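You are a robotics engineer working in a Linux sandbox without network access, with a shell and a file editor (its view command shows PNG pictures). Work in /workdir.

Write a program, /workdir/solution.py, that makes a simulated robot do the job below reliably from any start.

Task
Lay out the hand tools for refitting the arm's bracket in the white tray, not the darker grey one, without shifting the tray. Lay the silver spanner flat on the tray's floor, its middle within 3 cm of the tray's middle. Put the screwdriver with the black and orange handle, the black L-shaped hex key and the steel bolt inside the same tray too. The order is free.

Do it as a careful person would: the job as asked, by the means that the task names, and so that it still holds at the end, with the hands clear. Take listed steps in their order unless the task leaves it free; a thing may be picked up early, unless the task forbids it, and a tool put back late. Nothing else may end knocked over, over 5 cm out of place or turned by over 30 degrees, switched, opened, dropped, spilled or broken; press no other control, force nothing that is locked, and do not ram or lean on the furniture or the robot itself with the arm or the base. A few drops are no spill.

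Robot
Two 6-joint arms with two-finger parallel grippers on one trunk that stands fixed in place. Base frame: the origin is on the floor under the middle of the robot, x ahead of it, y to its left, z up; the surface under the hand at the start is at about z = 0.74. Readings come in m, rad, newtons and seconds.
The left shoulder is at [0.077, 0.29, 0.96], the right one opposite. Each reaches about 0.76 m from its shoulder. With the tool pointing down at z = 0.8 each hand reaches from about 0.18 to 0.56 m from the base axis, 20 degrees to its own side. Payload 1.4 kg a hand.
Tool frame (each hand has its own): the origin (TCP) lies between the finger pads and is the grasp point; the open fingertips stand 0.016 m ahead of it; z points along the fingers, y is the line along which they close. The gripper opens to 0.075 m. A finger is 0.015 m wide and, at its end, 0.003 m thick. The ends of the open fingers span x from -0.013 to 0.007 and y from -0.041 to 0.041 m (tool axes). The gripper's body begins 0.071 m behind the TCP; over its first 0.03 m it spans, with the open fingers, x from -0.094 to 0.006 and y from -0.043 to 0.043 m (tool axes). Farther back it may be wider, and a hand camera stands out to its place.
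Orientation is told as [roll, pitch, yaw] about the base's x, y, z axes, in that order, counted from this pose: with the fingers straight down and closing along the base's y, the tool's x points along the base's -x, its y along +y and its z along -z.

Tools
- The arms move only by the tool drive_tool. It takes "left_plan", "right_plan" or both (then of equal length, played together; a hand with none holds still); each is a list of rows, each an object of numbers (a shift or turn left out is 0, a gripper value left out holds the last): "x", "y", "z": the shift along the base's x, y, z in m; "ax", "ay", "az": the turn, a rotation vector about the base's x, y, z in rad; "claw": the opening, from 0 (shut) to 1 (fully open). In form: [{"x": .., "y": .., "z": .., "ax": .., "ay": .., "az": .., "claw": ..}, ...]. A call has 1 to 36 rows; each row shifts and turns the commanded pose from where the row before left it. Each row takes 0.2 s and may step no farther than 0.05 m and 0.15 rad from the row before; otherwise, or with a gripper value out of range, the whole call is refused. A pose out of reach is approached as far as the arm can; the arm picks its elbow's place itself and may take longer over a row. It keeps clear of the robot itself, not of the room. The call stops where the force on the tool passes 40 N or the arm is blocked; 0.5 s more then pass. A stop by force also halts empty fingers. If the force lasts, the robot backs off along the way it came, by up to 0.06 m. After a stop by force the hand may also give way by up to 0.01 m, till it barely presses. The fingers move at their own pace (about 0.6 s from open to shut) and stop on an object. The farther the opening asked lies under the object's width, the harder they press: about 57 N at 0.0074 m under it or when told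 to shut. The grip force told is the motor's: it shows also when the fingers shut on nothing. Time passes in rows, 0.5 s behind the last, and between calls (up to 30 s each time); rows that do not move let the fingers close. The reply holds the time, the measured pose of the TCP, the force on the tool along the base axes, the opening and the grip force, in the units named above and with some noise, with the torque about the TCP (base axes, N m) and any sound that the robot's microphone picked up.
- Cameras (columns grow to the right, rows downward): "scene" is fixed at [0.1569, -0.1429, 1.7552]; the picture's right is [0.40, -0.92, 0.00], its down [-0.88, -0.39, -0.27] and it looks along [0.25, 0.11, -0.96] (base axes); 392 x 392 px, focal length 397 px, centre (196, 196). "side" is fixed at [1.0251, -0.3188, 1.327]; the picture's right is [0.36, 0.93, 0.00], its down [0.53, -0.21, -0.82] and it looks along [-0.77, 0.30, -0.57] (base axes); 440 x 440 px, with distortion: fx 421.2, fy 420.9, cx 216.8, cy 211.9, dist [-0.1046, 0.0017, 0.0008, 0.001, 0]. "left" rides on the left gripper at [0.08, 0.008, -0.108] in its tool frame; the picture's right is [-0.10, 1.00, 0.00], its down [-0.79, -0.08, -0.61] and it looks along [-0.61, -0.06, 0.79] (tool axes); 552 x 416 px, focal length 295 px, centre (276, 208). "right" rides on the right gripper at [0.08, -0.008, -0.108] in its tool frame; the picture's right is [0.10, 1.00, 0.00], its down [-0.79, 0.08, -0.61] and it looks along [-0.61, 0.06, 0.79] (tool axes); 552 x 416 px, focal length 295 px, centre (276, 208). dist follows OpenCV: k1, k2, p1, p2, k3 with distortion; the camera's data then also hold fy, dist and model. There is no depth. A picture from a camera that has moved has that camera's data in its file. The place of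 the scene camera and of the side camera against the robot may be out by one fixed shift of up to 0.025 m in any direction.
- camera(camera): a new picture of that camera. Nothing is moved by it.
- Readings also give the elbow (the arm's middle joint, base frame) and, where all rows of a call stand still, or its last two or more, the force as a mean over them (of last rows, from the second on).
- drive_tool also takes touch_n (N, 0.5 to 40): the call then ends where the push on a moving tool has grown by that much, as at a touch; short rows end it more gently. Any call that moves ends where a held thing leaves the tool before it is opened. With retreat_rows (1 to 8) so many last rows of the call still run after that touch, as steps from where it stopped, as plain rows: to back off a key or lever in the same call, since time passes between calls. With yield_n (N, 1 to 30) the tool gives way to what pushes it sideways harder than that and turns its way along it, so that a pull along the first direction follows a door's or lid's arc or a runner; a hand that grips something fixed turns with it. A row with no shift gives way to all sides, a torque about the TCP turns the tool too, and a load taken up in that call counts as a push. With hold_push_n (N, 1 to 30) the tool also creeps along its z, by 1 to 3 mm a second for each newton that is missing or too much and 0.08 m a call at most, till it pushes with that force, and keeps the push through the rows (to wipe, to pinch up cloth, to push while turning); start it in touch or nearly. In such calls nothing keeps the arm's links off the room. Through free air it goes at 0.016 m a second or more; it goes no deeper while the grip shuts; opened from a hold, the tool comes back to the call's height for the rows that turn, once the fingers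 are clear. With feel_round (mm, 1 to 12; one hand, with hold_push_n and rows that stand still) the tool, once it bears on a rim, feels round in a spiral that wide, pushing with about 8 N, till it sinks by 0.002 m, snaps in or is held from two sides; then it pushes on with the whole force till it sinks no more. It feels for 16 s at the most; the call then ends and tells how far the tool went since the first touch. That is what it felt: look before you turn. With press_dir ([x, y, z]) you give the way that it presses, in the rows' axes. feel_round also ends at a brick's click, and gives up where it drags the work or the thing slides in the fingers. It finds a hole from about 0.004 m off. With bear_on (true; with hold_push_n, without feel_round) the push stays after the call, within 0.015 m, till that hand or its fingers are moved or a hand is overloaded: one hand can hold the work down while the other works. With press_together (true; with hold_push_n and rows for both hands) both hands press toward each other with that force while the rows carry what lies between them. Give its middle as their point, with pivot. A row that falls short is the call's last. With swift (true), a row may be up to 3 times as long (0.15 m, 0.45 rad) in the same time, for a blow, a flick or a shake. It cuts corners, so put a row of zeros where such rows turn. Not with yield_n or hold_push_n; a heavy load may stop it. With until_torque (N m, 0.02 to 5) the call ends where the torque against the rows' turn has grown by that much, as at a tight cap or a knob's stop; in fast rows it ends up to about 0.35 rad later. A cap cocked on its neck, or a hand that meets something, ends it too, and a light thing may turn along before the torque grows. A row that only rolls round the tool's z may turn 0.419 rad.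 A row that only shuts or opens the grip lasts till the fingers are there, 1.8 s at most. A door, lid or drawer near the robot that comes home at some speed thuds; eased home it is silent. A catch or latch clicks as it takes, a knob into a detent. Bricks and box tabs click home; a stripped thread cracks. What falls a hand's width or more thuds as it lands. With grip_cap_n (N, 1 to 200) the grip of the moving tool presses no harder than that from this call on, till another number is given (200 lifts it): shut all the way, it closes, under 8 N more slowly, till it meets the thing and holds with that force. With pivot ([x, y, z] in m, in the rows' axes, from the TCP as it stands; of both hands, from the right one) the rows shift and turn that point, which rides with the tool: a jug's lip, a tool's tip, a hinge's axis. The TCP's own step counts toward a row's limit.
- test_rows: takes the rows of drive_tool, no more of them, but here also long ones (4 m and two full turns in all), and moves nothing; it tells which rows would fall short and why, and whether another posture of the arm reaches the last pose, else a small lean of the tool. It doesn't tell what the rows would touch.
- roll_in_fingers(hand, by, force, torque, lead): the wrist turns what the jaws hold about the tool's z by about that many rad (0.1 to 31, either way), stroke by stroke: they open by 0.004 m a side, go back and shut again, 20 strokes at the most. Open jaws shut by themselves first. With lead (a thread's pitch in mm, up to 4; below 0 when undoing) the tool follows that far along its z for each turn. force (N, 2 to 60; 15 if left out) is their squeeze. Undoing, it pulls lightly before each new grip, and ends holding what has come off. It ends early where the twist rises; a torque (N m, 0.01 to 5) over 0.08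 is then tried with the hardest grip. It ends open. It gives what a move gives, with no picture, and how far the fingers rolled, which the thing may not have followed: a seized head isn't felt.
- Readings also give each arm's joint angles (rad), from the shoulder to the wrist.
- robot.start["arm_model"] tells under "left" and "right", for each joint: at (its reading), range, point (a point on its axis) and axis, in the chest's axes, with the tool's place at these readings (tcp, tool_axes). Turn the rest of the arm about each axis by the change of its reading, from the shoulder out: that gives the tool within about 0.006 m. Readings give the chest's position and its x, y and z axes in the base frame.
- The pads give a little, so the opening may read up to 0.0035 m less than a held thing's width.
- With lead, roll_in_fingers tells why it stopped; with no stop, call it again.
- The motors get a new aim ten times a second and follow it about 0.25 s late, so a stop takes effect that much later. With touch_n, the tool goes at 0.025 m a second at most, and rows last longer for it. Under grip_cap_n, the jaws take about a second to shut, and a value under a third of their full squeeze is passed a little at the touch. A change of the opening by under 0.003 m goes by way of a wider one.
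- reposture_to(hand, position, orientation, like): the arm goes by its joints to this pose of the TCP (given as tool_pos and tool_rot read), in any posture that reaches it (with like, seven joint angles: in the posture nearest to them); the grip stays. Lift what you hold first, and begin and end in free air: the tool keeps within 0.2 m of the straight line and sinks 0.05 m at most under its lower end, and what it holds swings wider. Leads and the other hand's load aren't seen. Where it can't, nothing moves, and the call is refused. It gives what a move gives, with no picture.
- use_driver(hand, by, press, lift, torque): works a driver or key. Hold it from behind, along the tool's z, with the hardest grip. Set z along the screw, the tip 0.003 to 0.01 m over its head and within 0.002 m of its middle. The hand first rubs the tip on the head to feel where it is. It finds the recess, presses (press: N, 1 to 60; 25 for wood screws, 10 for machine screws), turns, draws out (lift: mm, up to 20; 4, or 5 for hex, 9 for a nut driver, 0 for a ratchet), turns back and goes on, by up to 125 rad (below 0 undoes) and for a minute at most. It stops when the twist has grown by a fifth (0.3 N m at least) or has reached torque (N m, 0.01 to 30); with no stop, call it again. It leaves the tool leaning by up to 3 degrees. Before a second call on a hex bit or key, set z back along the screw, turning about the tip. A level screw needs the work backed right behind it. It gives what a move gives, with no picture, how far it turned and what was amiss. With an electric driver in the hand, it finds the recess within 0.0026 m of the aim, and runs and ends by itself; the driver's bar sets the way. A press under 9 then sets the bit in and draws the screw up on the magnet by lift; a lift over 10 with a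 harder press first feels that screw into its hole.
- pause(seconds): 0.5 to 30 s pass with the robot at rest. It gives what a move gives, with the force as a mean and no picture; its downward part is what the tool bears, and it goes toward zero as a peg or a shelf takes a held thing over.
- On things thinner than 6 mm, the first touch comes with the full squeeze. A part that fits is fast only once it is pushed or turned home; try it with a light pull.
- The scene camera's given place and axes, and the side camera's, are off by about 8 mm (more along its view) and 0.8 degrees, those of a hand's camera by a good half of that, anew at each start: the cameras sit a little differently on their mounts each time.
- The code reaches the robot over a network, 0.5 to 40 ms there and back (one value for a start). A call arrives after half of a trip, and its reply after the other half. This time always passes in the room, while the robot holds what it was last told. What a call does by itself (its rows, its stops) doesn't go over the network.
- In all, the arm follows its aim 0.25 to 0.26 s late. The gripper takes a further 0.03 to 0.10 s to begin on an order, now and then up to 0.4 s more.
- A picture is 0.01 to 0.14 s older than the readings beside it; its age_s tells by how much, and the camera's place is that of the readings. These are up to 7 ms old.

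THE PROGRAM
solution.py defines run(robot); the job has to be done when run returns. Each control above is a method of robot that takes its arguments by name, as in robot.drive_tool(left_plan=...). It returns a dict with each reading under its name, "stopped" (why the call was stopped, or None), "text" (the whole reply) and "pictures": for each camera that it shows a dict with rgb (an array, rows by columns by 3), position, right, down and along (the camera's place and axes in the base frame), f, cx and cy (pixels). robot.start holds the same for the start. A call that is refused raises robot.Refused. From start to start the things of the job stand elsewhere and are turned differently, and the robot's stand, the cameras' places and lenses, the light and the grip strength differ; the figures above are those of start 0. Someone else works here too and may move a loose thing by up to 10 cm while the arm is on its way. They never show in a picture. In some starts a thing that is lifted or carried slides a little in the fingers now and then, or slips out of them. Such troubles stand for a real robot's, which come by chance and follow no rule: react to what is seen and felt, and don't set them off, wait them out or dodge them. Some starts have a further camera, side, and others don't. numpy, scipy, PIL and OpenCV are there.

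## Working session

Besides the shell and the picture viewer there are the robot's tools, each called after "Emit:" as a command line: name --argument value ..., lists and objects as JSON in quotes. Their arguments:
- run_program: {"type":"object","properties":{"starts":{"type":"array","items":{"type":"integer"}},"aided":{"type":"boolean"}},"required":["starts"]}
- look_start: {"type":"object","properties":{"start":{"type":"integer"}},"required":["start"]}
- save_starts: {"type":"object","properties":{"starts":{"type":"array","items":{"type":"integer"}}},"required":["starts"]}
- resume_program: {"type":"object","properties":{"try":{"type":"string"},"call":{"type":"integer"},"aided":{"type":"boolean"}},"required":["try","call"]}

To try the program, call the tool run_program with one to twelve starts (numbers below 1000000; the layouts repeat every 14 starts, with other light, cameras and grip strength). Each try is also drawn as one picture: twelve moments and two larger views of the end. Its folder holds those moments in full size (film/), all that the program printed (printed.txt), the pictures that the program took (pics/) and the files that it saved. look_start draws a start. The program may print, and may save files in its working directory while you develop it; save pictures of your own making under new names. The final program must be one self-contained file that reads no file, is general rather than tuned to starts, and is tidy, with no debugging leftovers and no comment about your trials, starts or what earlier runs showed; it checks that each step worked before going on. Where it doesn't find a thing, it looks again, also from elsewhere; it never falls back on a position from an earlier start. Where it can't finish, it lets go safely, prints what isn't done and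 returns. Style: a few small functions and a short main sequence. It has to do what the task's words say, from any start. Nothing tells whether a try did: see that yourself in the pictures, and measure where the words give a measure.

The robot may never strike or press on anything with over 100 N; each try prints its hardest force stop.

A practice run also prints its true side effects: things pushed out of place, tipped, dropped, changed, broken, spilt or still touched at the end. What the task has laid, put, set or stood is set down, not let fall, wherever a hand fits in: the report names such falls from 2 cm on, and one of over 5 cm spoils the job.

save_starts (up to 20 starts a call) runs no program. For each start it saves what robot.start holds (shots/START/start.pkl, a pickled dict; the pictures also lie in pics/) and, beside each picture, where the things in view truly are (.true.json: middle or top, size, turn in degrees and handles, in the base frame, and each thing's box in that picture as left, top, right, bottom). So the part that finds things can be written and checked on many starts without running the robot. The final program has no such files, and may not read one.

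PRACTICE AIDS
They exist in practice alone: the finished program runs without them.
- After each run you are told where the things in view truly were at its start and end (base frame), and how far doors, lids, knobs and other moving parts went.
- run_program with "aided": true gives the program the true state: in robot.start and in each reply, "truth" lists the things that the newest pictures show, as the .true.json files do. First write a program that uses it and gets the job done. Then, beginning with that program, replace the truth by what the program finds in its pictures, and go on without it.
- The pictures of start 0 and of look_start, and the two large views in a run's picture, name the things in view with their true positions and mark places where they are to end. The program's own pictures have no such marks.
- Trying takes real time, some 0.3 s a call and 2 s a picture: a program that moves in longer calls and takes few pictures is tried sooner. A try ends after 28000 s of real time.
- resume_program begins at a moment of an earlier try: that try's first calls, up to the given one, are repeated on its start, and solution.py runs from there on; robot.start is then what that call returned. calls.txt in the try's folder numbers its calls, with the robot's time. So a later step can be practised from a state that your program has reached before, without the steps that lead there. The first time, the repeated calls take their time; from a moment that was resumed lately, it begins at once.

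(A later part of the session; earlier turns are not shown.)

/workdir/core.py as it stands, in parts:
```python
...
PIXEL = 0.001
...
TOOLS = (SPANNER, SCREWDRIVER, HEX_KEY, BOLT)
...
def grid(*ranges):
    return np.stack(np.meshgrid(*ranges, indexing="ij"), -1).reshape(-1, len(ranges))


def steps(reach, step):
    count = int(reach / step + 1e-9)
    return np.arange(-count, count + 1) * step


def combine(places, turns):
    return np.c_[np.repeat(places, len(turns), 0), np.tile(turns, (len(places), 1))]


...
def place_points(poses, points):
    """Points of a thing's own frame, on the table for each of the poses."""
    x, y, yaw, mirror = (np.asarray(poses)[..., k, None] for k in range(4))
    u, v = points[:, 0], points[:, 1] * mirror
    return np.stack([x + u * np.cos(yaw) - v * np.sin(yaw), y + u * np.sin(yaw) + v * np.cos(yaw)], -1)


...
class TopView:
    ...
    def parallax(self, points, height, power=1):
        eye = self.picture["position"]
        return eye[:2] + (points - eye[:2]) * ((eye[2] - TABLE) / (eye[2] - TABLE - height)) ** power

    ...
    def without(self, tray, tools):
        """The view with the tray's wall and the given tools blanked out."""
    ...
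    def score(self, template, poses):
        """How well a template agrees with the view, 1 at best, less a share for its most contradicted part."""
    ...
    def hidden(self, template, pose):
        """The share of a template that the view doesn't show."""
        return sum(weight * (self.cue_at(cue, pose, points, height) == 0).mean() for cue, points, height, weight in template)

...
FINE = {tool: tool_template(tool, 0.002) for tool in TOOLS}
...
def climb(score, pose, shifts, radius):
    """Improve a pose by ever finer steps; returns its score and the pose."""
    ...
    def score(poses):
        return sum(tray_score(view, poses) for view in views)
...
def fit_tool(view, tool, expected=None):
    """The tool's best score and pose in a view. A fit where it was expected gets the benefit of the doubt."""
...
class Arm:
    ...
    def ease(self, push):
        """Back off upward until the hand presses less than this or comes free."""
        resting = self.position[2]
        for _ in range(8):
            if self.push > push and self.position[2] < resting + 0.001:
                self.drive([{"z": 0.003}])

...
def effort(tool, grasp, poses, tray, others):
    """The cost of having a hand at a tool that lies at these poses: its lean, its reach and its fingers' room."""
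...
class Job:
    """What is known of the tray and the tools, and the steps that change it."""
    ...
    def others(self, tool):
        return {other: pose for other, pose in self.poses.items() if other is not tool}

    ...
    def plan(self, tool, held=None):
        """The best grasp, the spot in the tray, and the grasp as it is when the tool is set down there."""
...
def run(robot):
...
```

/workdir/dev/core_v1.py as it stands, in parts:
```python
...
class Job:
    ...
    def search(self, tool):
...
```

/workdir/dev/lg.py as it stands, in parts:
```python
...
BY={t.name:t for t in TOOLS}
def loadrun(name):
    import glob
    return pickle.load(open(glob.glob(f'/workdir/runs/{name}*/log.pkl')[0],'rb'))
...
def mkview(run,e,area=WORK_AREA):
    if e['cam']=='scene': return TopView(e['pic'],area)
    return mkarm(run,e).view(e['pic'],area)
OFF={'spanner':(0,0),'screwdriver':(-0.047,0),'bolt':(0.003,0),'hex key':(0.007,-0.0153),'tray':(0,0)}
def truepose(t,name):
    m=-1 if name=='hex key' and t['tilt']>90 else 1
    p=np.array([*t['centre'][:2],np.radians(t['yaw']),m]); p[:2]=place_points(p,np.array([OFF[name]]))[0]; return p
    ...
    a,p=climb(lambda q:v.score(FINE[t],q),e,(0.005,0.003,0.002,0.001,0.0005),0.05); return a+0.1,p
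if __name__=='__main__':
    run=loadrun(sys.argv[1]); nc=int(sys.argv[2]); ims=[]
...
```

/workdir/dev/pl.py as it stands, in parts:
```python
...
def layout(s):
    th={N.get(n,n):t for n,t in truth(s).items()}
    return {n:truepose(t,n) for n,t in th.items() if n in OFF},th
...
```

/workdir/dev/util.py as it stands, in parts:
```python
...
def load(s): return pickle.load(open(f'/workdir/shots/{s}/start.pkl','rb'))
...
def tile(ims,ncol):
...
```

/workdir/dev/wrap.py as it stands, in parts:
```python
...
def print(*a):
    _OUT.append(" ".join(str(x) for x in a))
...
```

```bash
cd /workdir && grep -n -E "picture|^look|^find bolt|TRUE bolt|LOST|left the" runs/015_start9/trace.txt | sed 's/  */ /g' | cut -c1-150 | awk '/look hex key|TRUE bolt|left the|find bolt|look bolt/{print prev; print} {prev=$0}' | grep -v "^$" | uniq | sed -n 1,75p | cut -c1-130
```

```text
6: TRUE bolt [0.357, 0.159, 0.749] yaw -170.0 tilt 0 [0.74, 0.757]
22: #25 picture 7 left
27:find bolt 0.91* 0.41 0.38 0.44 0.77* 0.75* 0.57* 0.82* [ 0.355 0.1593 -2.8722 1. ]
52: #46 t67.2 r 1 [0.0, 0.0, 0.0118] {} -> [0.417, -0.2555, 0.8148] [-0.023, -0.307, -0.009] F [0.4, 0.1, -0.3] op 0.0 40.7 stoppe
53:Looking again: the right arm was stopped: stopped in row 1 (right hand): the held thing left the tool; the commanded pose is no
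71: #72 picture 17 left
76:find bolt 0.99* 0.79* 0.60* 0.60* 0.87* 0.82* 0.78* 0.86* [ 0.3565 0.1598 -2.8922 1. ]
105: #105 picture 27 left
110:find bolt 0.99* 0.82* 0.60* 0.60* 0.87* 0.82* 0.78* 0.86* [ 0.358 0.1608 -2.8522 1. ]
197: #171 t226.7 l 2 [0.0, 0.0, 0.0204] {} -> [0.4629, 0.2476, 0.8057] [-0.024, 0.016, -0.763] F [0.8, -0.6, 0.8] op 0.0 45.3 stop
198:Looking again: the left arm was stopped: stopped in row 1 (left hand): the held thing left the tool; the commanded pose is now
217: #198 picture 40 left
222:find bolt 0.99* 0.82* 0.60* 0.60* 0.89* 0.78* 0.76* 0.86* [ 0.3575 0.1608 -2.8822 1. ]
287: #246 picture 44 right
288:look hex key 0.74 [ 0.2884 -0.0502 2.8722 1. ]
290: #249 picture 45 right
291:look hex key 0.8 [ 0.2884 -0.0522 2.8822 1. ]
308: #263 t338.2 r 2 [0.0, 0.0, 0.0174] {} -> [0.3026, -0.0591, 0.8091] [-0.018, -0.02, -0.279] F [0.2, -0.8, 1.1] op 0.0 42.3 sto
309:Looking again: the right arm was stopped: stopped in row 1 (right hand): the held thing left the tool; the commanded pose is n
327: #289 picture 53 left
332:find bolt 1.01* 0.82* 0.60* 0.60* 0.86* 0.86* 0.76* 0.87* [ 0.357 0.1603 -2.8722 1. ]
335: #292 picture 54 right
336:look hex key 0.65 [ 0.2684 -0.0511 2.8974 -1. ]
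339: #295 picture 55 right
340:look hex key 0.83 [ 0.2694 -0.0516 2.9174 -1. ]
342: #298 picture 56 right
343:look hex key 0.74 [ 0.2827 -0.0585 2.8922 1. ]
348: #303 picture 57 right
349:look hex key 0.86 [ 0.2827 -0.054 2.8922 1. ]
351: #306 picture 58 right
352:look hex key 0.68 [ 0.2701 -0.0529 2.8874 -1. ]
357: #311 picture 59 right
358:look hex key 0.81 [ 0.2701 -0.0514 2.9074 -1. ]
360: #314 picture 60 right
361:look hex key 0.77 [ 0.2824 -0.0588 2.8922 1. ]
380: #340 picture 68 left
385:find bolt 0.98* 0.79* 0.60* 0.60* 0.84* 0.84* 0.77* 0.87* [ 0.357 0.1613 -2.8722 1. ]
388: #343 picture 69 right
389:look hex key 0.66 [ 0.2684 -0.0512 2.8922 -1. ]
392: #346 picture 70 right
393:look hex key 0.84 [ 0.2694 -0.0512 2.8922 -1. ]
395: #349 picture 71 right
396:look hex key 0.77 [ 0.2827 -0.0585 2.8874 1. ]
401: #354 picture 72 right
402:look hex key 0.78 [ 0.2822 -0.054 2.8974 1. ]
404: #357 picture 73 right
405:look hex key 0.86 [ 0.2812 -0.058 2.8974 1. ]
462: #396 picture 74 right
463:look hex key 1.03 [ 0.5517 -0.1175 1.5708 1. ]
467: #400 picture 75 left
468:look bolt 0.88 [ 0.352 0.1538 -2.9722 1. ]
470: #403 picture 76 left
471:look bolt 0.85 [ 0.3535 0.1538 -2.9522 1. ]
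488: TRUE bolt [0.352, 0.161, 0.806] yaw -169.0 tilt 1 [0.796, 0.815]
490: TRUE bolt [0.354, 0.16, 0.818] yaw -169.0 tilt 1 [0.809, 0.827]
492: #420 t534.6 l 14 [0.1111, -0.2352, 0.0] {} -> [0.4567, -0.0718, 0.8315] [-0.221, 0.006, 1.197] F [5.5, -4.9, 0.3] op 0.0 45.0
493: TRUE bolt [0.412, -0.039, 0.75] yaw -101.0 tilt 120 [0.733, 0.766]
494:Looking again: the left arm was stopped: stopped in row 14 (left hand): the held thing left the tool; the commanded pose is no
511: #445 picture 84 left
516:find bolt -0.25* 0.77* 0.60* 0.60* -0.25* -0.23* -0.13 -0.25* [ 0.3655 0.1398 -2.5022 1. ]
519: #448 picture 85 right
520:look bolt 0.61 [0.229 0.3222 1.5261 1. ]
524: #452 picture 86 left
525:look bolt -0.01 [0.242 0.3252 1.5661 1. ]
549: #480 picture 95 left
550:look bolt 0.06 [0.242 0.3182 1.5661 1. ]
552: #483 picture 96 left
553:look bolt -0.0 [0.242 0.3322 1.4561 1. ]
555: #486 picture 97 left
556:look bolt 0.0 [0.242 0.3322 1.4561 1. ]
558: #489 picture 98 left
559:look bolt -0.02 [0.242 0.3322 1.4561 1. ]
560:find bolt 0.60 0.60 0.60 0.60 0.55 0.60 0.60 -0.03 None
578: #515 picture 106 left
579:find bolt 0.50 0.32 0.35 0.39 0.40 0.41 0.38 0.50 None
```

```bash
cd /workdir/dev && python3 lg.py 015 3 77 78 79 81 82 83 54 55 56
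```

```text
(no output)
```

View /workdir/dev/m1.png

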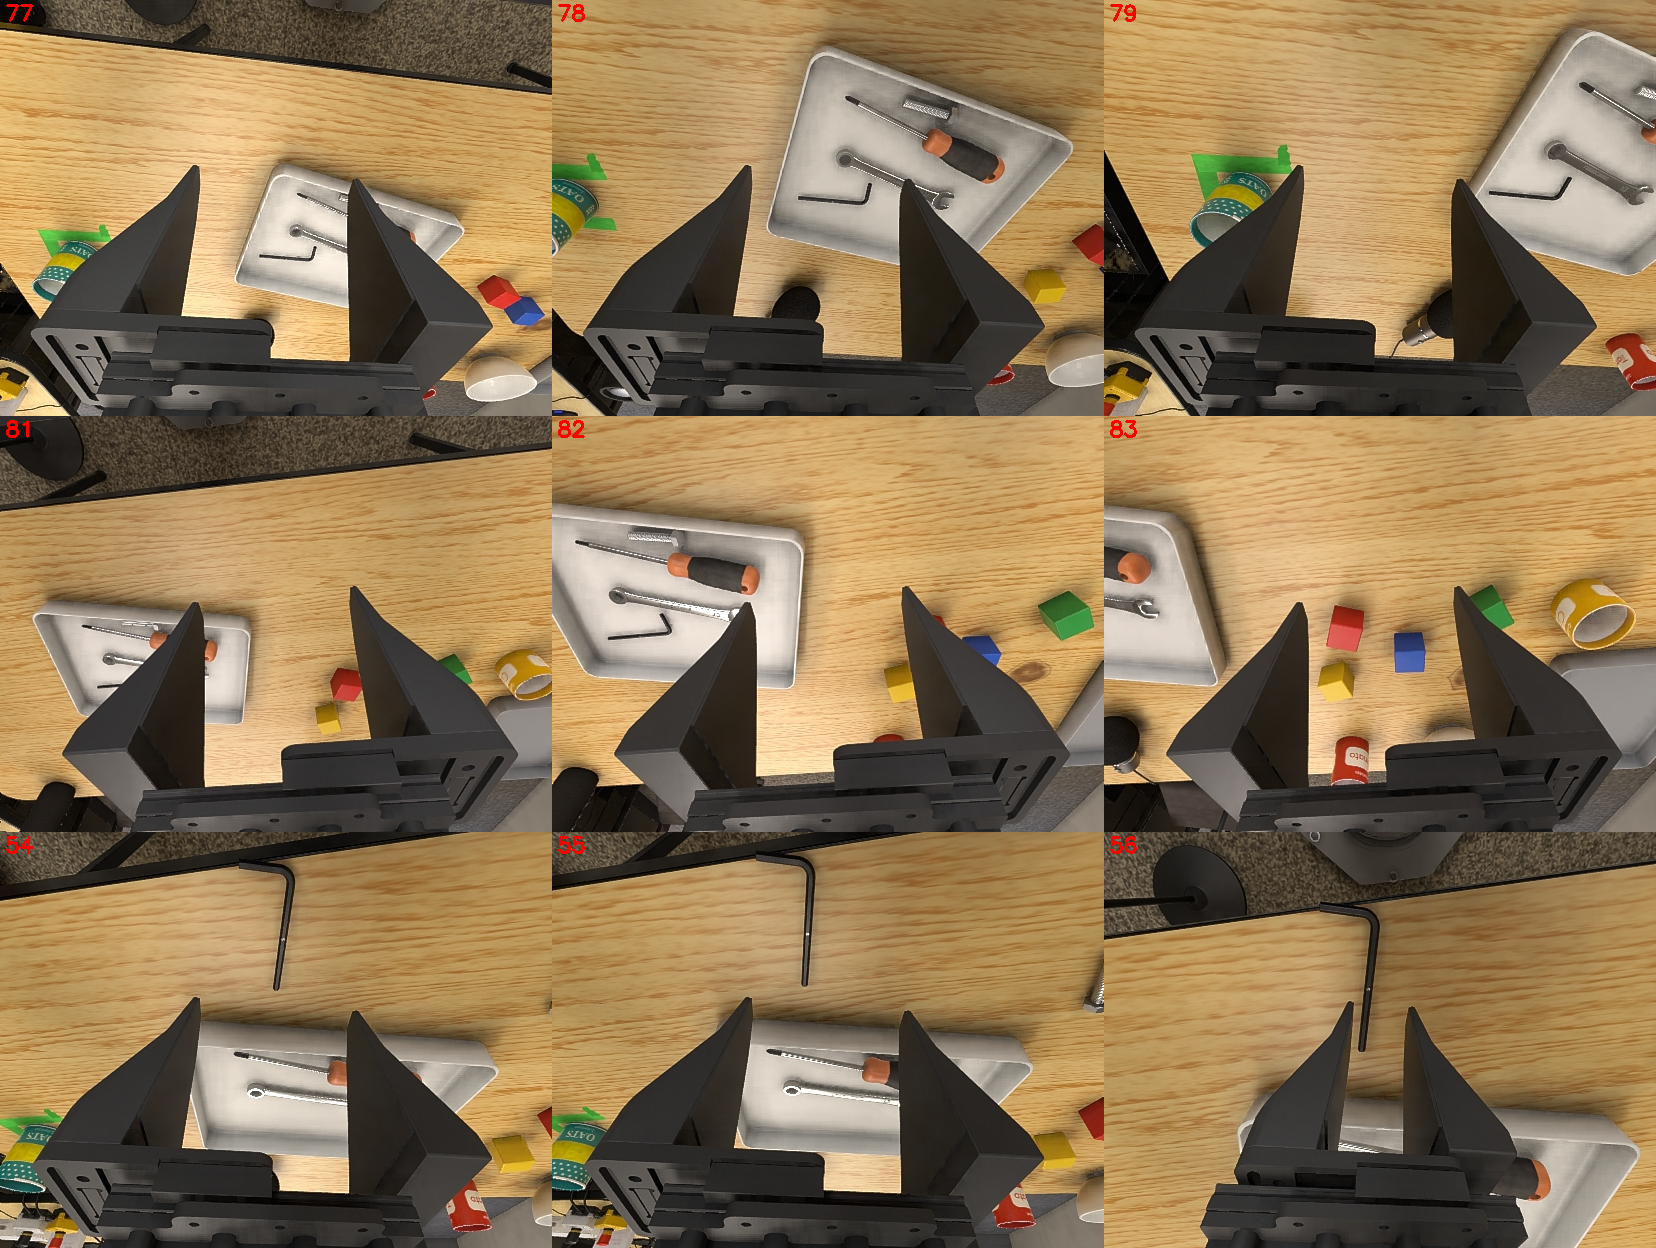

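```bash
cd /workdir/dev && cat > cue2.py <<'E'
from lg import *
def truths(run,i):
    T={}
    for e in run['log'][:i+1]: T.update(e['truth'])
    return {m:truepose(T[m],m) for m in OFF if m in T}
def show(run,i,name,half=0.06,scale=3):
    e=run['log'][i]; tool=BY[name]; P=truths(run,i); tp=P[name]
    v=mkview(run,e,(tp[:2]-.28,tp[:2]+.28))
    w=v.without(e['tray'] if e['tray'] is not None else P['tray'],{BY[m]:p for m,p in e['poses'].items() if m!=name})
    ps=combine(tp[:2]+grid(steps(.018,.003),steps(.018,.003)),grid(tp[2]+steps(.1,.1),[tp[3]]))
    sc,p=climb(lambda q:w.score(FINE[tool],q),ps[w.score(FINE[tool],ps).argmax()],(0.002,0.001,0.0005),0.05)
    U,V=np.meshgrid(np.arange(-half,half,PIXEL/scale),np.arange(-half*.7,half*.7,PIXEL/scale))
    Q=(v.parallax(place_points(p,np.c_[U.ravel(),V.ravel()]),tool.height)-v.corner)/PIXEL
    Q=np.float32(Q[:,::-1].reshape(*U.shape,2)); g=lambda m: cv2.remap(m,Q,None,cv2.INTER_LINEAR)
    rgb=g(v.rgb)[...,::-1].copy(); c=lambda x,n: np.dstack([np.uint8(127.5*(1+g(np.float32(x.cues[n]))))]*3)
    a,b=c(v,tool.parts[0][0]),c(w,tool.around)
    for cue,pts,h,_ in FINE[tool]:
        for q in pts[::2]: cv2.circle(b,(int((q[0]+half)/PIXEL*scale),int((q[1]+half*.7)/PIXEL*scale)),1,(0,0,255) if cue==tool.around else (0,200,0),-1)
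    cv2.putText(rgb,f'{i} {sc:.2f} hid {w.hidden(FINE[tool],p):.2f} best {fit_tool(w,tool)[0]:.2f}',(3,15),0,.55,(255,0,0),2)
    return [rgb,a,b]
if __name__=='__main__':
    ims=[]
    for a in sys.argv[1:]:
        r,i,n=a.split(':'); ims+=show(loadrun(r),int(i),{'s':'spanner','d':'screwdriver','k':'hex key','b':'bolt'}[n],*((.06,3) if n in'bk' else(.12,1.5)))
    cv2.imwrite('/workdir/dev/m1.png',tile(ims,3))
E
python3 cue2.py 015:78:b 015:82:b 015:89:b
```

```text
(no output)
```

View /workdir/dev/m1.png

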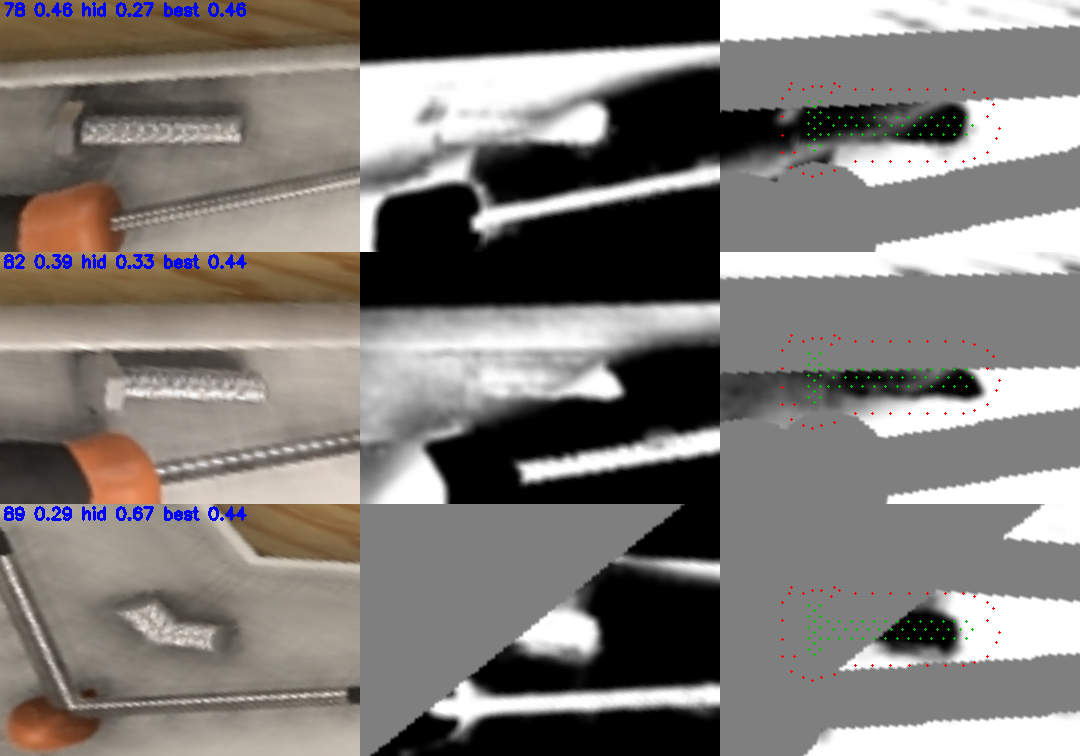

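```bash
cd /workdir
cat dev/pl.py; python3 - <<'E'
import json,glob
names=set()
for f in glob.glob('/workdir/shots/*/**/*.true.json',recursive=True):
    d=json.load(open(f)); d=d if isinstance(d,list) else d.get('things',d)
    for t in d: names.add((t['name'],) if 'tray' not in t['name'] else (t['name'],round(t.get('centre',t.get('top',[0,0]))[1],1)))
print(sorted(names,key=str))
E
for r in 014_start0 014_start12 014_start4 014_start6; do grep "TRUE screwdriver" runs/$r/trace.txt | sed -n 2,6p | cut -c6-100; echo; done
```

```text
from lg import *
from util import truth
N={'cross screwdriver':'screwdriver','white tray':'tray'}
def layout(s):
    th={N.get(n,n):t for n,t in truth(s).items()}
    return {n:truepose(t,n) for n,t in th.items() if n in OFF},th
if __name__=='__main__':
  ims=[]
  for s in map(int,sys.argv[1:]) if sys.argv[1:] else range(14):
    P,th=layout(s)
    class Rb: start=load(s)
    job=Job(Rb); job.tray=P['tray']; job.poses={BY[n]:p for n,p in P.items() if n in BY}
    for a in job.arms: a.wrist_error=np.radians([1,-2.5,1])
    im=np.full((330,480,3),255,np.uint8); px=lambda p:(int((0.6-p[1])*400),int((0.9-p[0])*400))
    def draw(t,p,c):
        for q,r in zip(place_points(p,discs(t,.003)),discs(t,.003)[:,2]): cv2.circle(im,px(q),max(1,int(r*400)),c,-1)
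    for h in(TRAY_HALF,FLOOR_HALF): cv2.polylines(im,[np.array([px(q) for q in place_points(job.tray,np.array([(-1,-1),(-1,1),(1,1),(1,-1)])*h)])],True,(0,0,0))
    for n,t in th.items():
        if n not in OFF: cv2.circle(im,px(t['centre']),int(max(t['size'][:2])*200),(200,200,200),1)
    print('layout',s,job.tray); t0=time.time()
    for t,c in zip(TOOLS,((255,0,0),(0,128,255),(0,0,0),(0,160,0))):
        if t not in job.poses: print('unknown',t.name); continue
        draw(t,job.poses[t],c)
        try:
            g,spot,g2=job.plan(t); job.poses[t]=spot; draw(t,spot,c)
            p,h=hand_at(g2,spot,LOW); cv2.line(im,px(p),px(p+h@g.arm.mount),(0,0,255) if g.arm.side<0 else (255,0,255),1)
        except Setback as e: print('FAIL',t.name,e)
    print(round(time.time()-t0,1)); cv2.putText(im,str(s),(5,20),0,.7,(0,0,255),2); ims.append(im)
  cv2.imwrite('/workdir/dev/m1.png',tile(ims,4))
[('blue wooden block',), ('bolt',), ('clamp thumb screw',), ('cross screwdriver',), ('foam windscreen',), ('green wooden block',), ('hex key',), ('red wooden block',), ('small cup',), ('spanner',), ('white tray', -0.0), ('white tray', -0.1), ('yellow pole clamp',), ('yellow wooden block',)]
 TRUE screwdriver [0.371, 0.291, 0.817] yaw -22.0 tilt 1 [0.799, 0.834]
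 TRUE screwdriver [0.451, 0.022, 0.831] yaw -90.0 tilt 15 [0.81, 0.851]
 TRUE screwdriver [0.446, 0.019, 0.819] yaw -91.0 tilt 14 [0.798, 0.841]
 TRUE screwdriver [0.447, 0.018, 0.809] yaw -91.0 tilt 14 [0.788, 0.83]
 TRUE screwdriver [0.445, 0.02, 0.795] yaw -90.0 tilt 14 [0.773, 0.817]

 TRUE screwdriver [0.435, 0.283, 0.756] yaw -65.0 tilt 1 [0.739, 0.772]
 TRUE screwdriver [0.427, 0.281, 0.814] yaw -65.0 tilt 6 [0.794, 0.834]
 TRUE screwdriver [0.427, 0.281, 0.828] yaw -65.0 tilt 6 [0.808, 0.848]
 TRUE screwdriver [0.508, 0.01, 0.835] yaw -100.0 tilt 20 [0.812, 0.859]
 TRUE screwdriver [0.507, 0.005, 0.829] yaw -100.0 tilt 20 [0.805, 0.852]

 TRUE screwdriver [0.428, 0.169, 0.807] yaw -21.0 tilt 3 [0.787, 0.827]
 TRUE screwdriver [0.428, 0.168, 0.824] yaw -21.0 tilt 3 [0.804, 0.844]
 TRUE screwdriver [0.546, -0.061, 0.83] yaw -88.0 tilt 12 [0.812, 0.849]
 TRUE screwdriver [0.535, -0.069, 0.819] yaw -90.0 tilt 12 [0.798, 0.839]
 TRUE screwdriver [0.536, -0.068, 0.81] yaw -90.0 tilt 13 [0.79, 0.83]

 TRUE screwdriver [0.434, 0.16, 0.809] yaw -36.0 tilt 2 [0.79, 0.828]
 TRUE screwdriver [0.436, 0.16, 0.822] yaw -36.0 tilt 2 [0.803, 0.841]
 TRUE screwdriver [0.492, -0.076, 0.828] yaw -90.0 tilt 13 [0.807, 0.848]
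 TRUE screwdriver [0.488, -0.078, 0.818] yaw -91.0 tilt 13 [0.796, 0.839]
 TRUE screwdriver [0.487, -0.077, 0.805] yaw -91.0 tilt 13 [0.783, 0.827]
```

```bash
cd /workdir/dev && cat > pl2.py <<'E'
from pl import *
import core
from multiprocessing import Pool
def one(a):
    s,H=a; core.CARRY=H; P,th=layout(s)
    class Rb: start=load(s)
    job=Job(Rb); job.tray=P['tray']; job.poses={BY[n]:p for n,p in P.items() if n in BY}; out=[]
    for a in job.arms: a.wrist_error=np.radians([1,-3,1])
    for t in TOOLS:
        if t not in job.poses: out.append('?'); continue
        try:
            g,spot,g2=job.plan(t); job.poses[t]=spot; job.set_down.add(t)
            out.append('%s%+d/%d/%d/%d e%.1f'%(g.arm.name[0],g.offset*1000,round(np.degrees(g.tilt)),round(np.degrees(g.roll)),round(np.degrees(g2.roll)),effort(t,g2,spot[None],job.tray,job.others(t))[0]))
        except Setback as e: out.append('FAIL')
    return ' '.join('%-20s'%o for o in out)
if __name__=='__main__':
    with Pool(2) as p:
        for H in map(float,sys.argv[1:]):
            print(H)
            for s,r in enumerate(p.map(one,[(s,H) for s in range(14)])): print(' ',s,r)
E
time OMP_NUM_THREADS=1 python3 pl2.py 0.826 0.875
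```

```text
0.826
  0 r+0/25/0/0 e0.4      l+0/0/0/0 e0.1       r-20/-12/0/12 e1.0   l+0/0/0/-12 e0.9    
  1 r+0/10/0/0 e0.2      l+0/18/0/0 e0.4      r+0/0/0/0 e0.0       r+0/32/0/0 e0.7     
  2 r+0/32/0/-12 e0.7    l+0/0/0/0 e0.2       r+0/32/0/0 e0.6      l+0/32/0/12 e1.2    
  3 r+0/18/0/-12 e0.6    l+0/0/0/-12 e0.4     r+0/-12/0/12 e1.3    l+0/0/0/0 e1.3      
  4 r+0/32/0/-12 e0.9    l+0/25/0/12 e0.7     r+0/32/0/0 e1.0      r+0/32/0/-12 e1.3   
  5 r+0/0/0/0 e0.0       l+0/25/0/0 e0.4      r+0/0/0/12 e0.2      l+0/32/0/12 e1.0    
  6 r+0/0/0/12 e0.3      l+0/18/0/12 e1.1     r+0/0/0/0 e0.4       r+0/25/0/-12 e0.9   
  7 r+0/18/0/-12 e0.5    l+0/25/0/0 e0.5      r+0/25/0/-12 e0.7    r+0/25/0/-12 e1.7   
  8 r+0/0/0/12 e0.3      l+0/18/0/0 e0.6      r+0/32/0/0 e0.8      l+0/0/0/-12 e0.7    
  9 r+0/25/0/0 e0.3      l+0/0/0/0 e0.4       r-20/0/0/12 e0.6     r+0/32/0/0 e0.7     
  10 r+0/25/0/-12 e0.5    l+0/0/0/-12 e0.3     r+0/0/0/12 e0.7      l+0/0/0/-12 e1.4    
  11 r+0/32/0/0 e0.6      l+0/10/0/0 e0.5      r+0/32/0/0 e0.8      l+0/0/0/0 e0.2      
  12 r+0/32/0/-12 e0.8    l+0/0/0/-12 e0.3     r+0/32/0/0 e0.6      l+0/0/0/-12 e1.3    
  13 r+0/18/0/0 e0.2      l+0/32/0/0 e0.6      r+0/0/0/0 e0.0       l+0/32/0/0 e1.0     
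0.875
  0 r+0/18/0/-12 e0.6    l+0/0/0/0 e0.2       r-20/-12/0/12 e1.1   l+0/0/0/-12 e0.5    
  1 r+0/18/0/0 e0.2      l+0/0/0/12 e0.4      r+0/0/0/0 e0.2       r+0/32/0/0 e0.7     
  2 r+0/32/0/-12 e0.8    l+0/0/0/-12 e0.3     r+0/32/0/0 e0.7      l+0/0/0/-12 e1.3    
  3 r+0/25/0/-12 e0.6    l+0/0/0/-12 e0.2     r-20/0/0/-12 e1.0    l+0/32/0/0 e1.5     
  4 r+0/32/0/-12 e0.9    l+0/25/0/12 e1.2     r+0/32/0/0 e0.9      r+0/32/0/-12 e1.5   
  5 r+0/0/0/0 e0.1       l+0/32/0/0 e0.7      r+0/0/0/12 e0.3      l+0/32/0/12 e0.9    
  6 r+0/18/0/-12 e0.5    l+0/25/0/12 e0.7     r+0/0/0/12 e0.7      r+0/32/0/-12 e1.4   
  7 r+0/25/0/-12 e0.5    l+0/18/0/12 e0.5     r+0/32/0/0 e0.5      r+0/25/0/-12 e1.0   
  8 r+0/0/0/12 e0.6      l+0/18/0/0 e0.7      r+0/0/0/12 e1.0      l+0/32/0/0 e0.7     
  9 r+0/25/0/0 e0.3      l+0/0/0/-12 e0.3     r-20/0/0/12 e0.6     l+0/0/0/-12 e1.2    
  10 r+0/25/0/-12 e0.7    l+0/0/0/-12 e0.3     r+0/0/0/12 e0.7      r+0/32/0/-12 e1.4   
  11 r+0/32/0/12 e0.8     l+0/32/0/0 e0.8      r+0/18/0/0 e0.2      r+0/32/0/0 e0.8     
  12 r+0/32/0/-12 e1.1    l+0/0/0/-12 e0.3     r+0/32/0/0 e0.8      l+0/0/0/-12 e1.5    
  13 r+0/18/0/0 e0.2      l+0/25/0/-12 e1.0    r+0/0/0/0 e0.0       l+0/32/0/-12 e1.2   
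real	0m43.477s
user	1m15.130s
sys	0m0.425s
```

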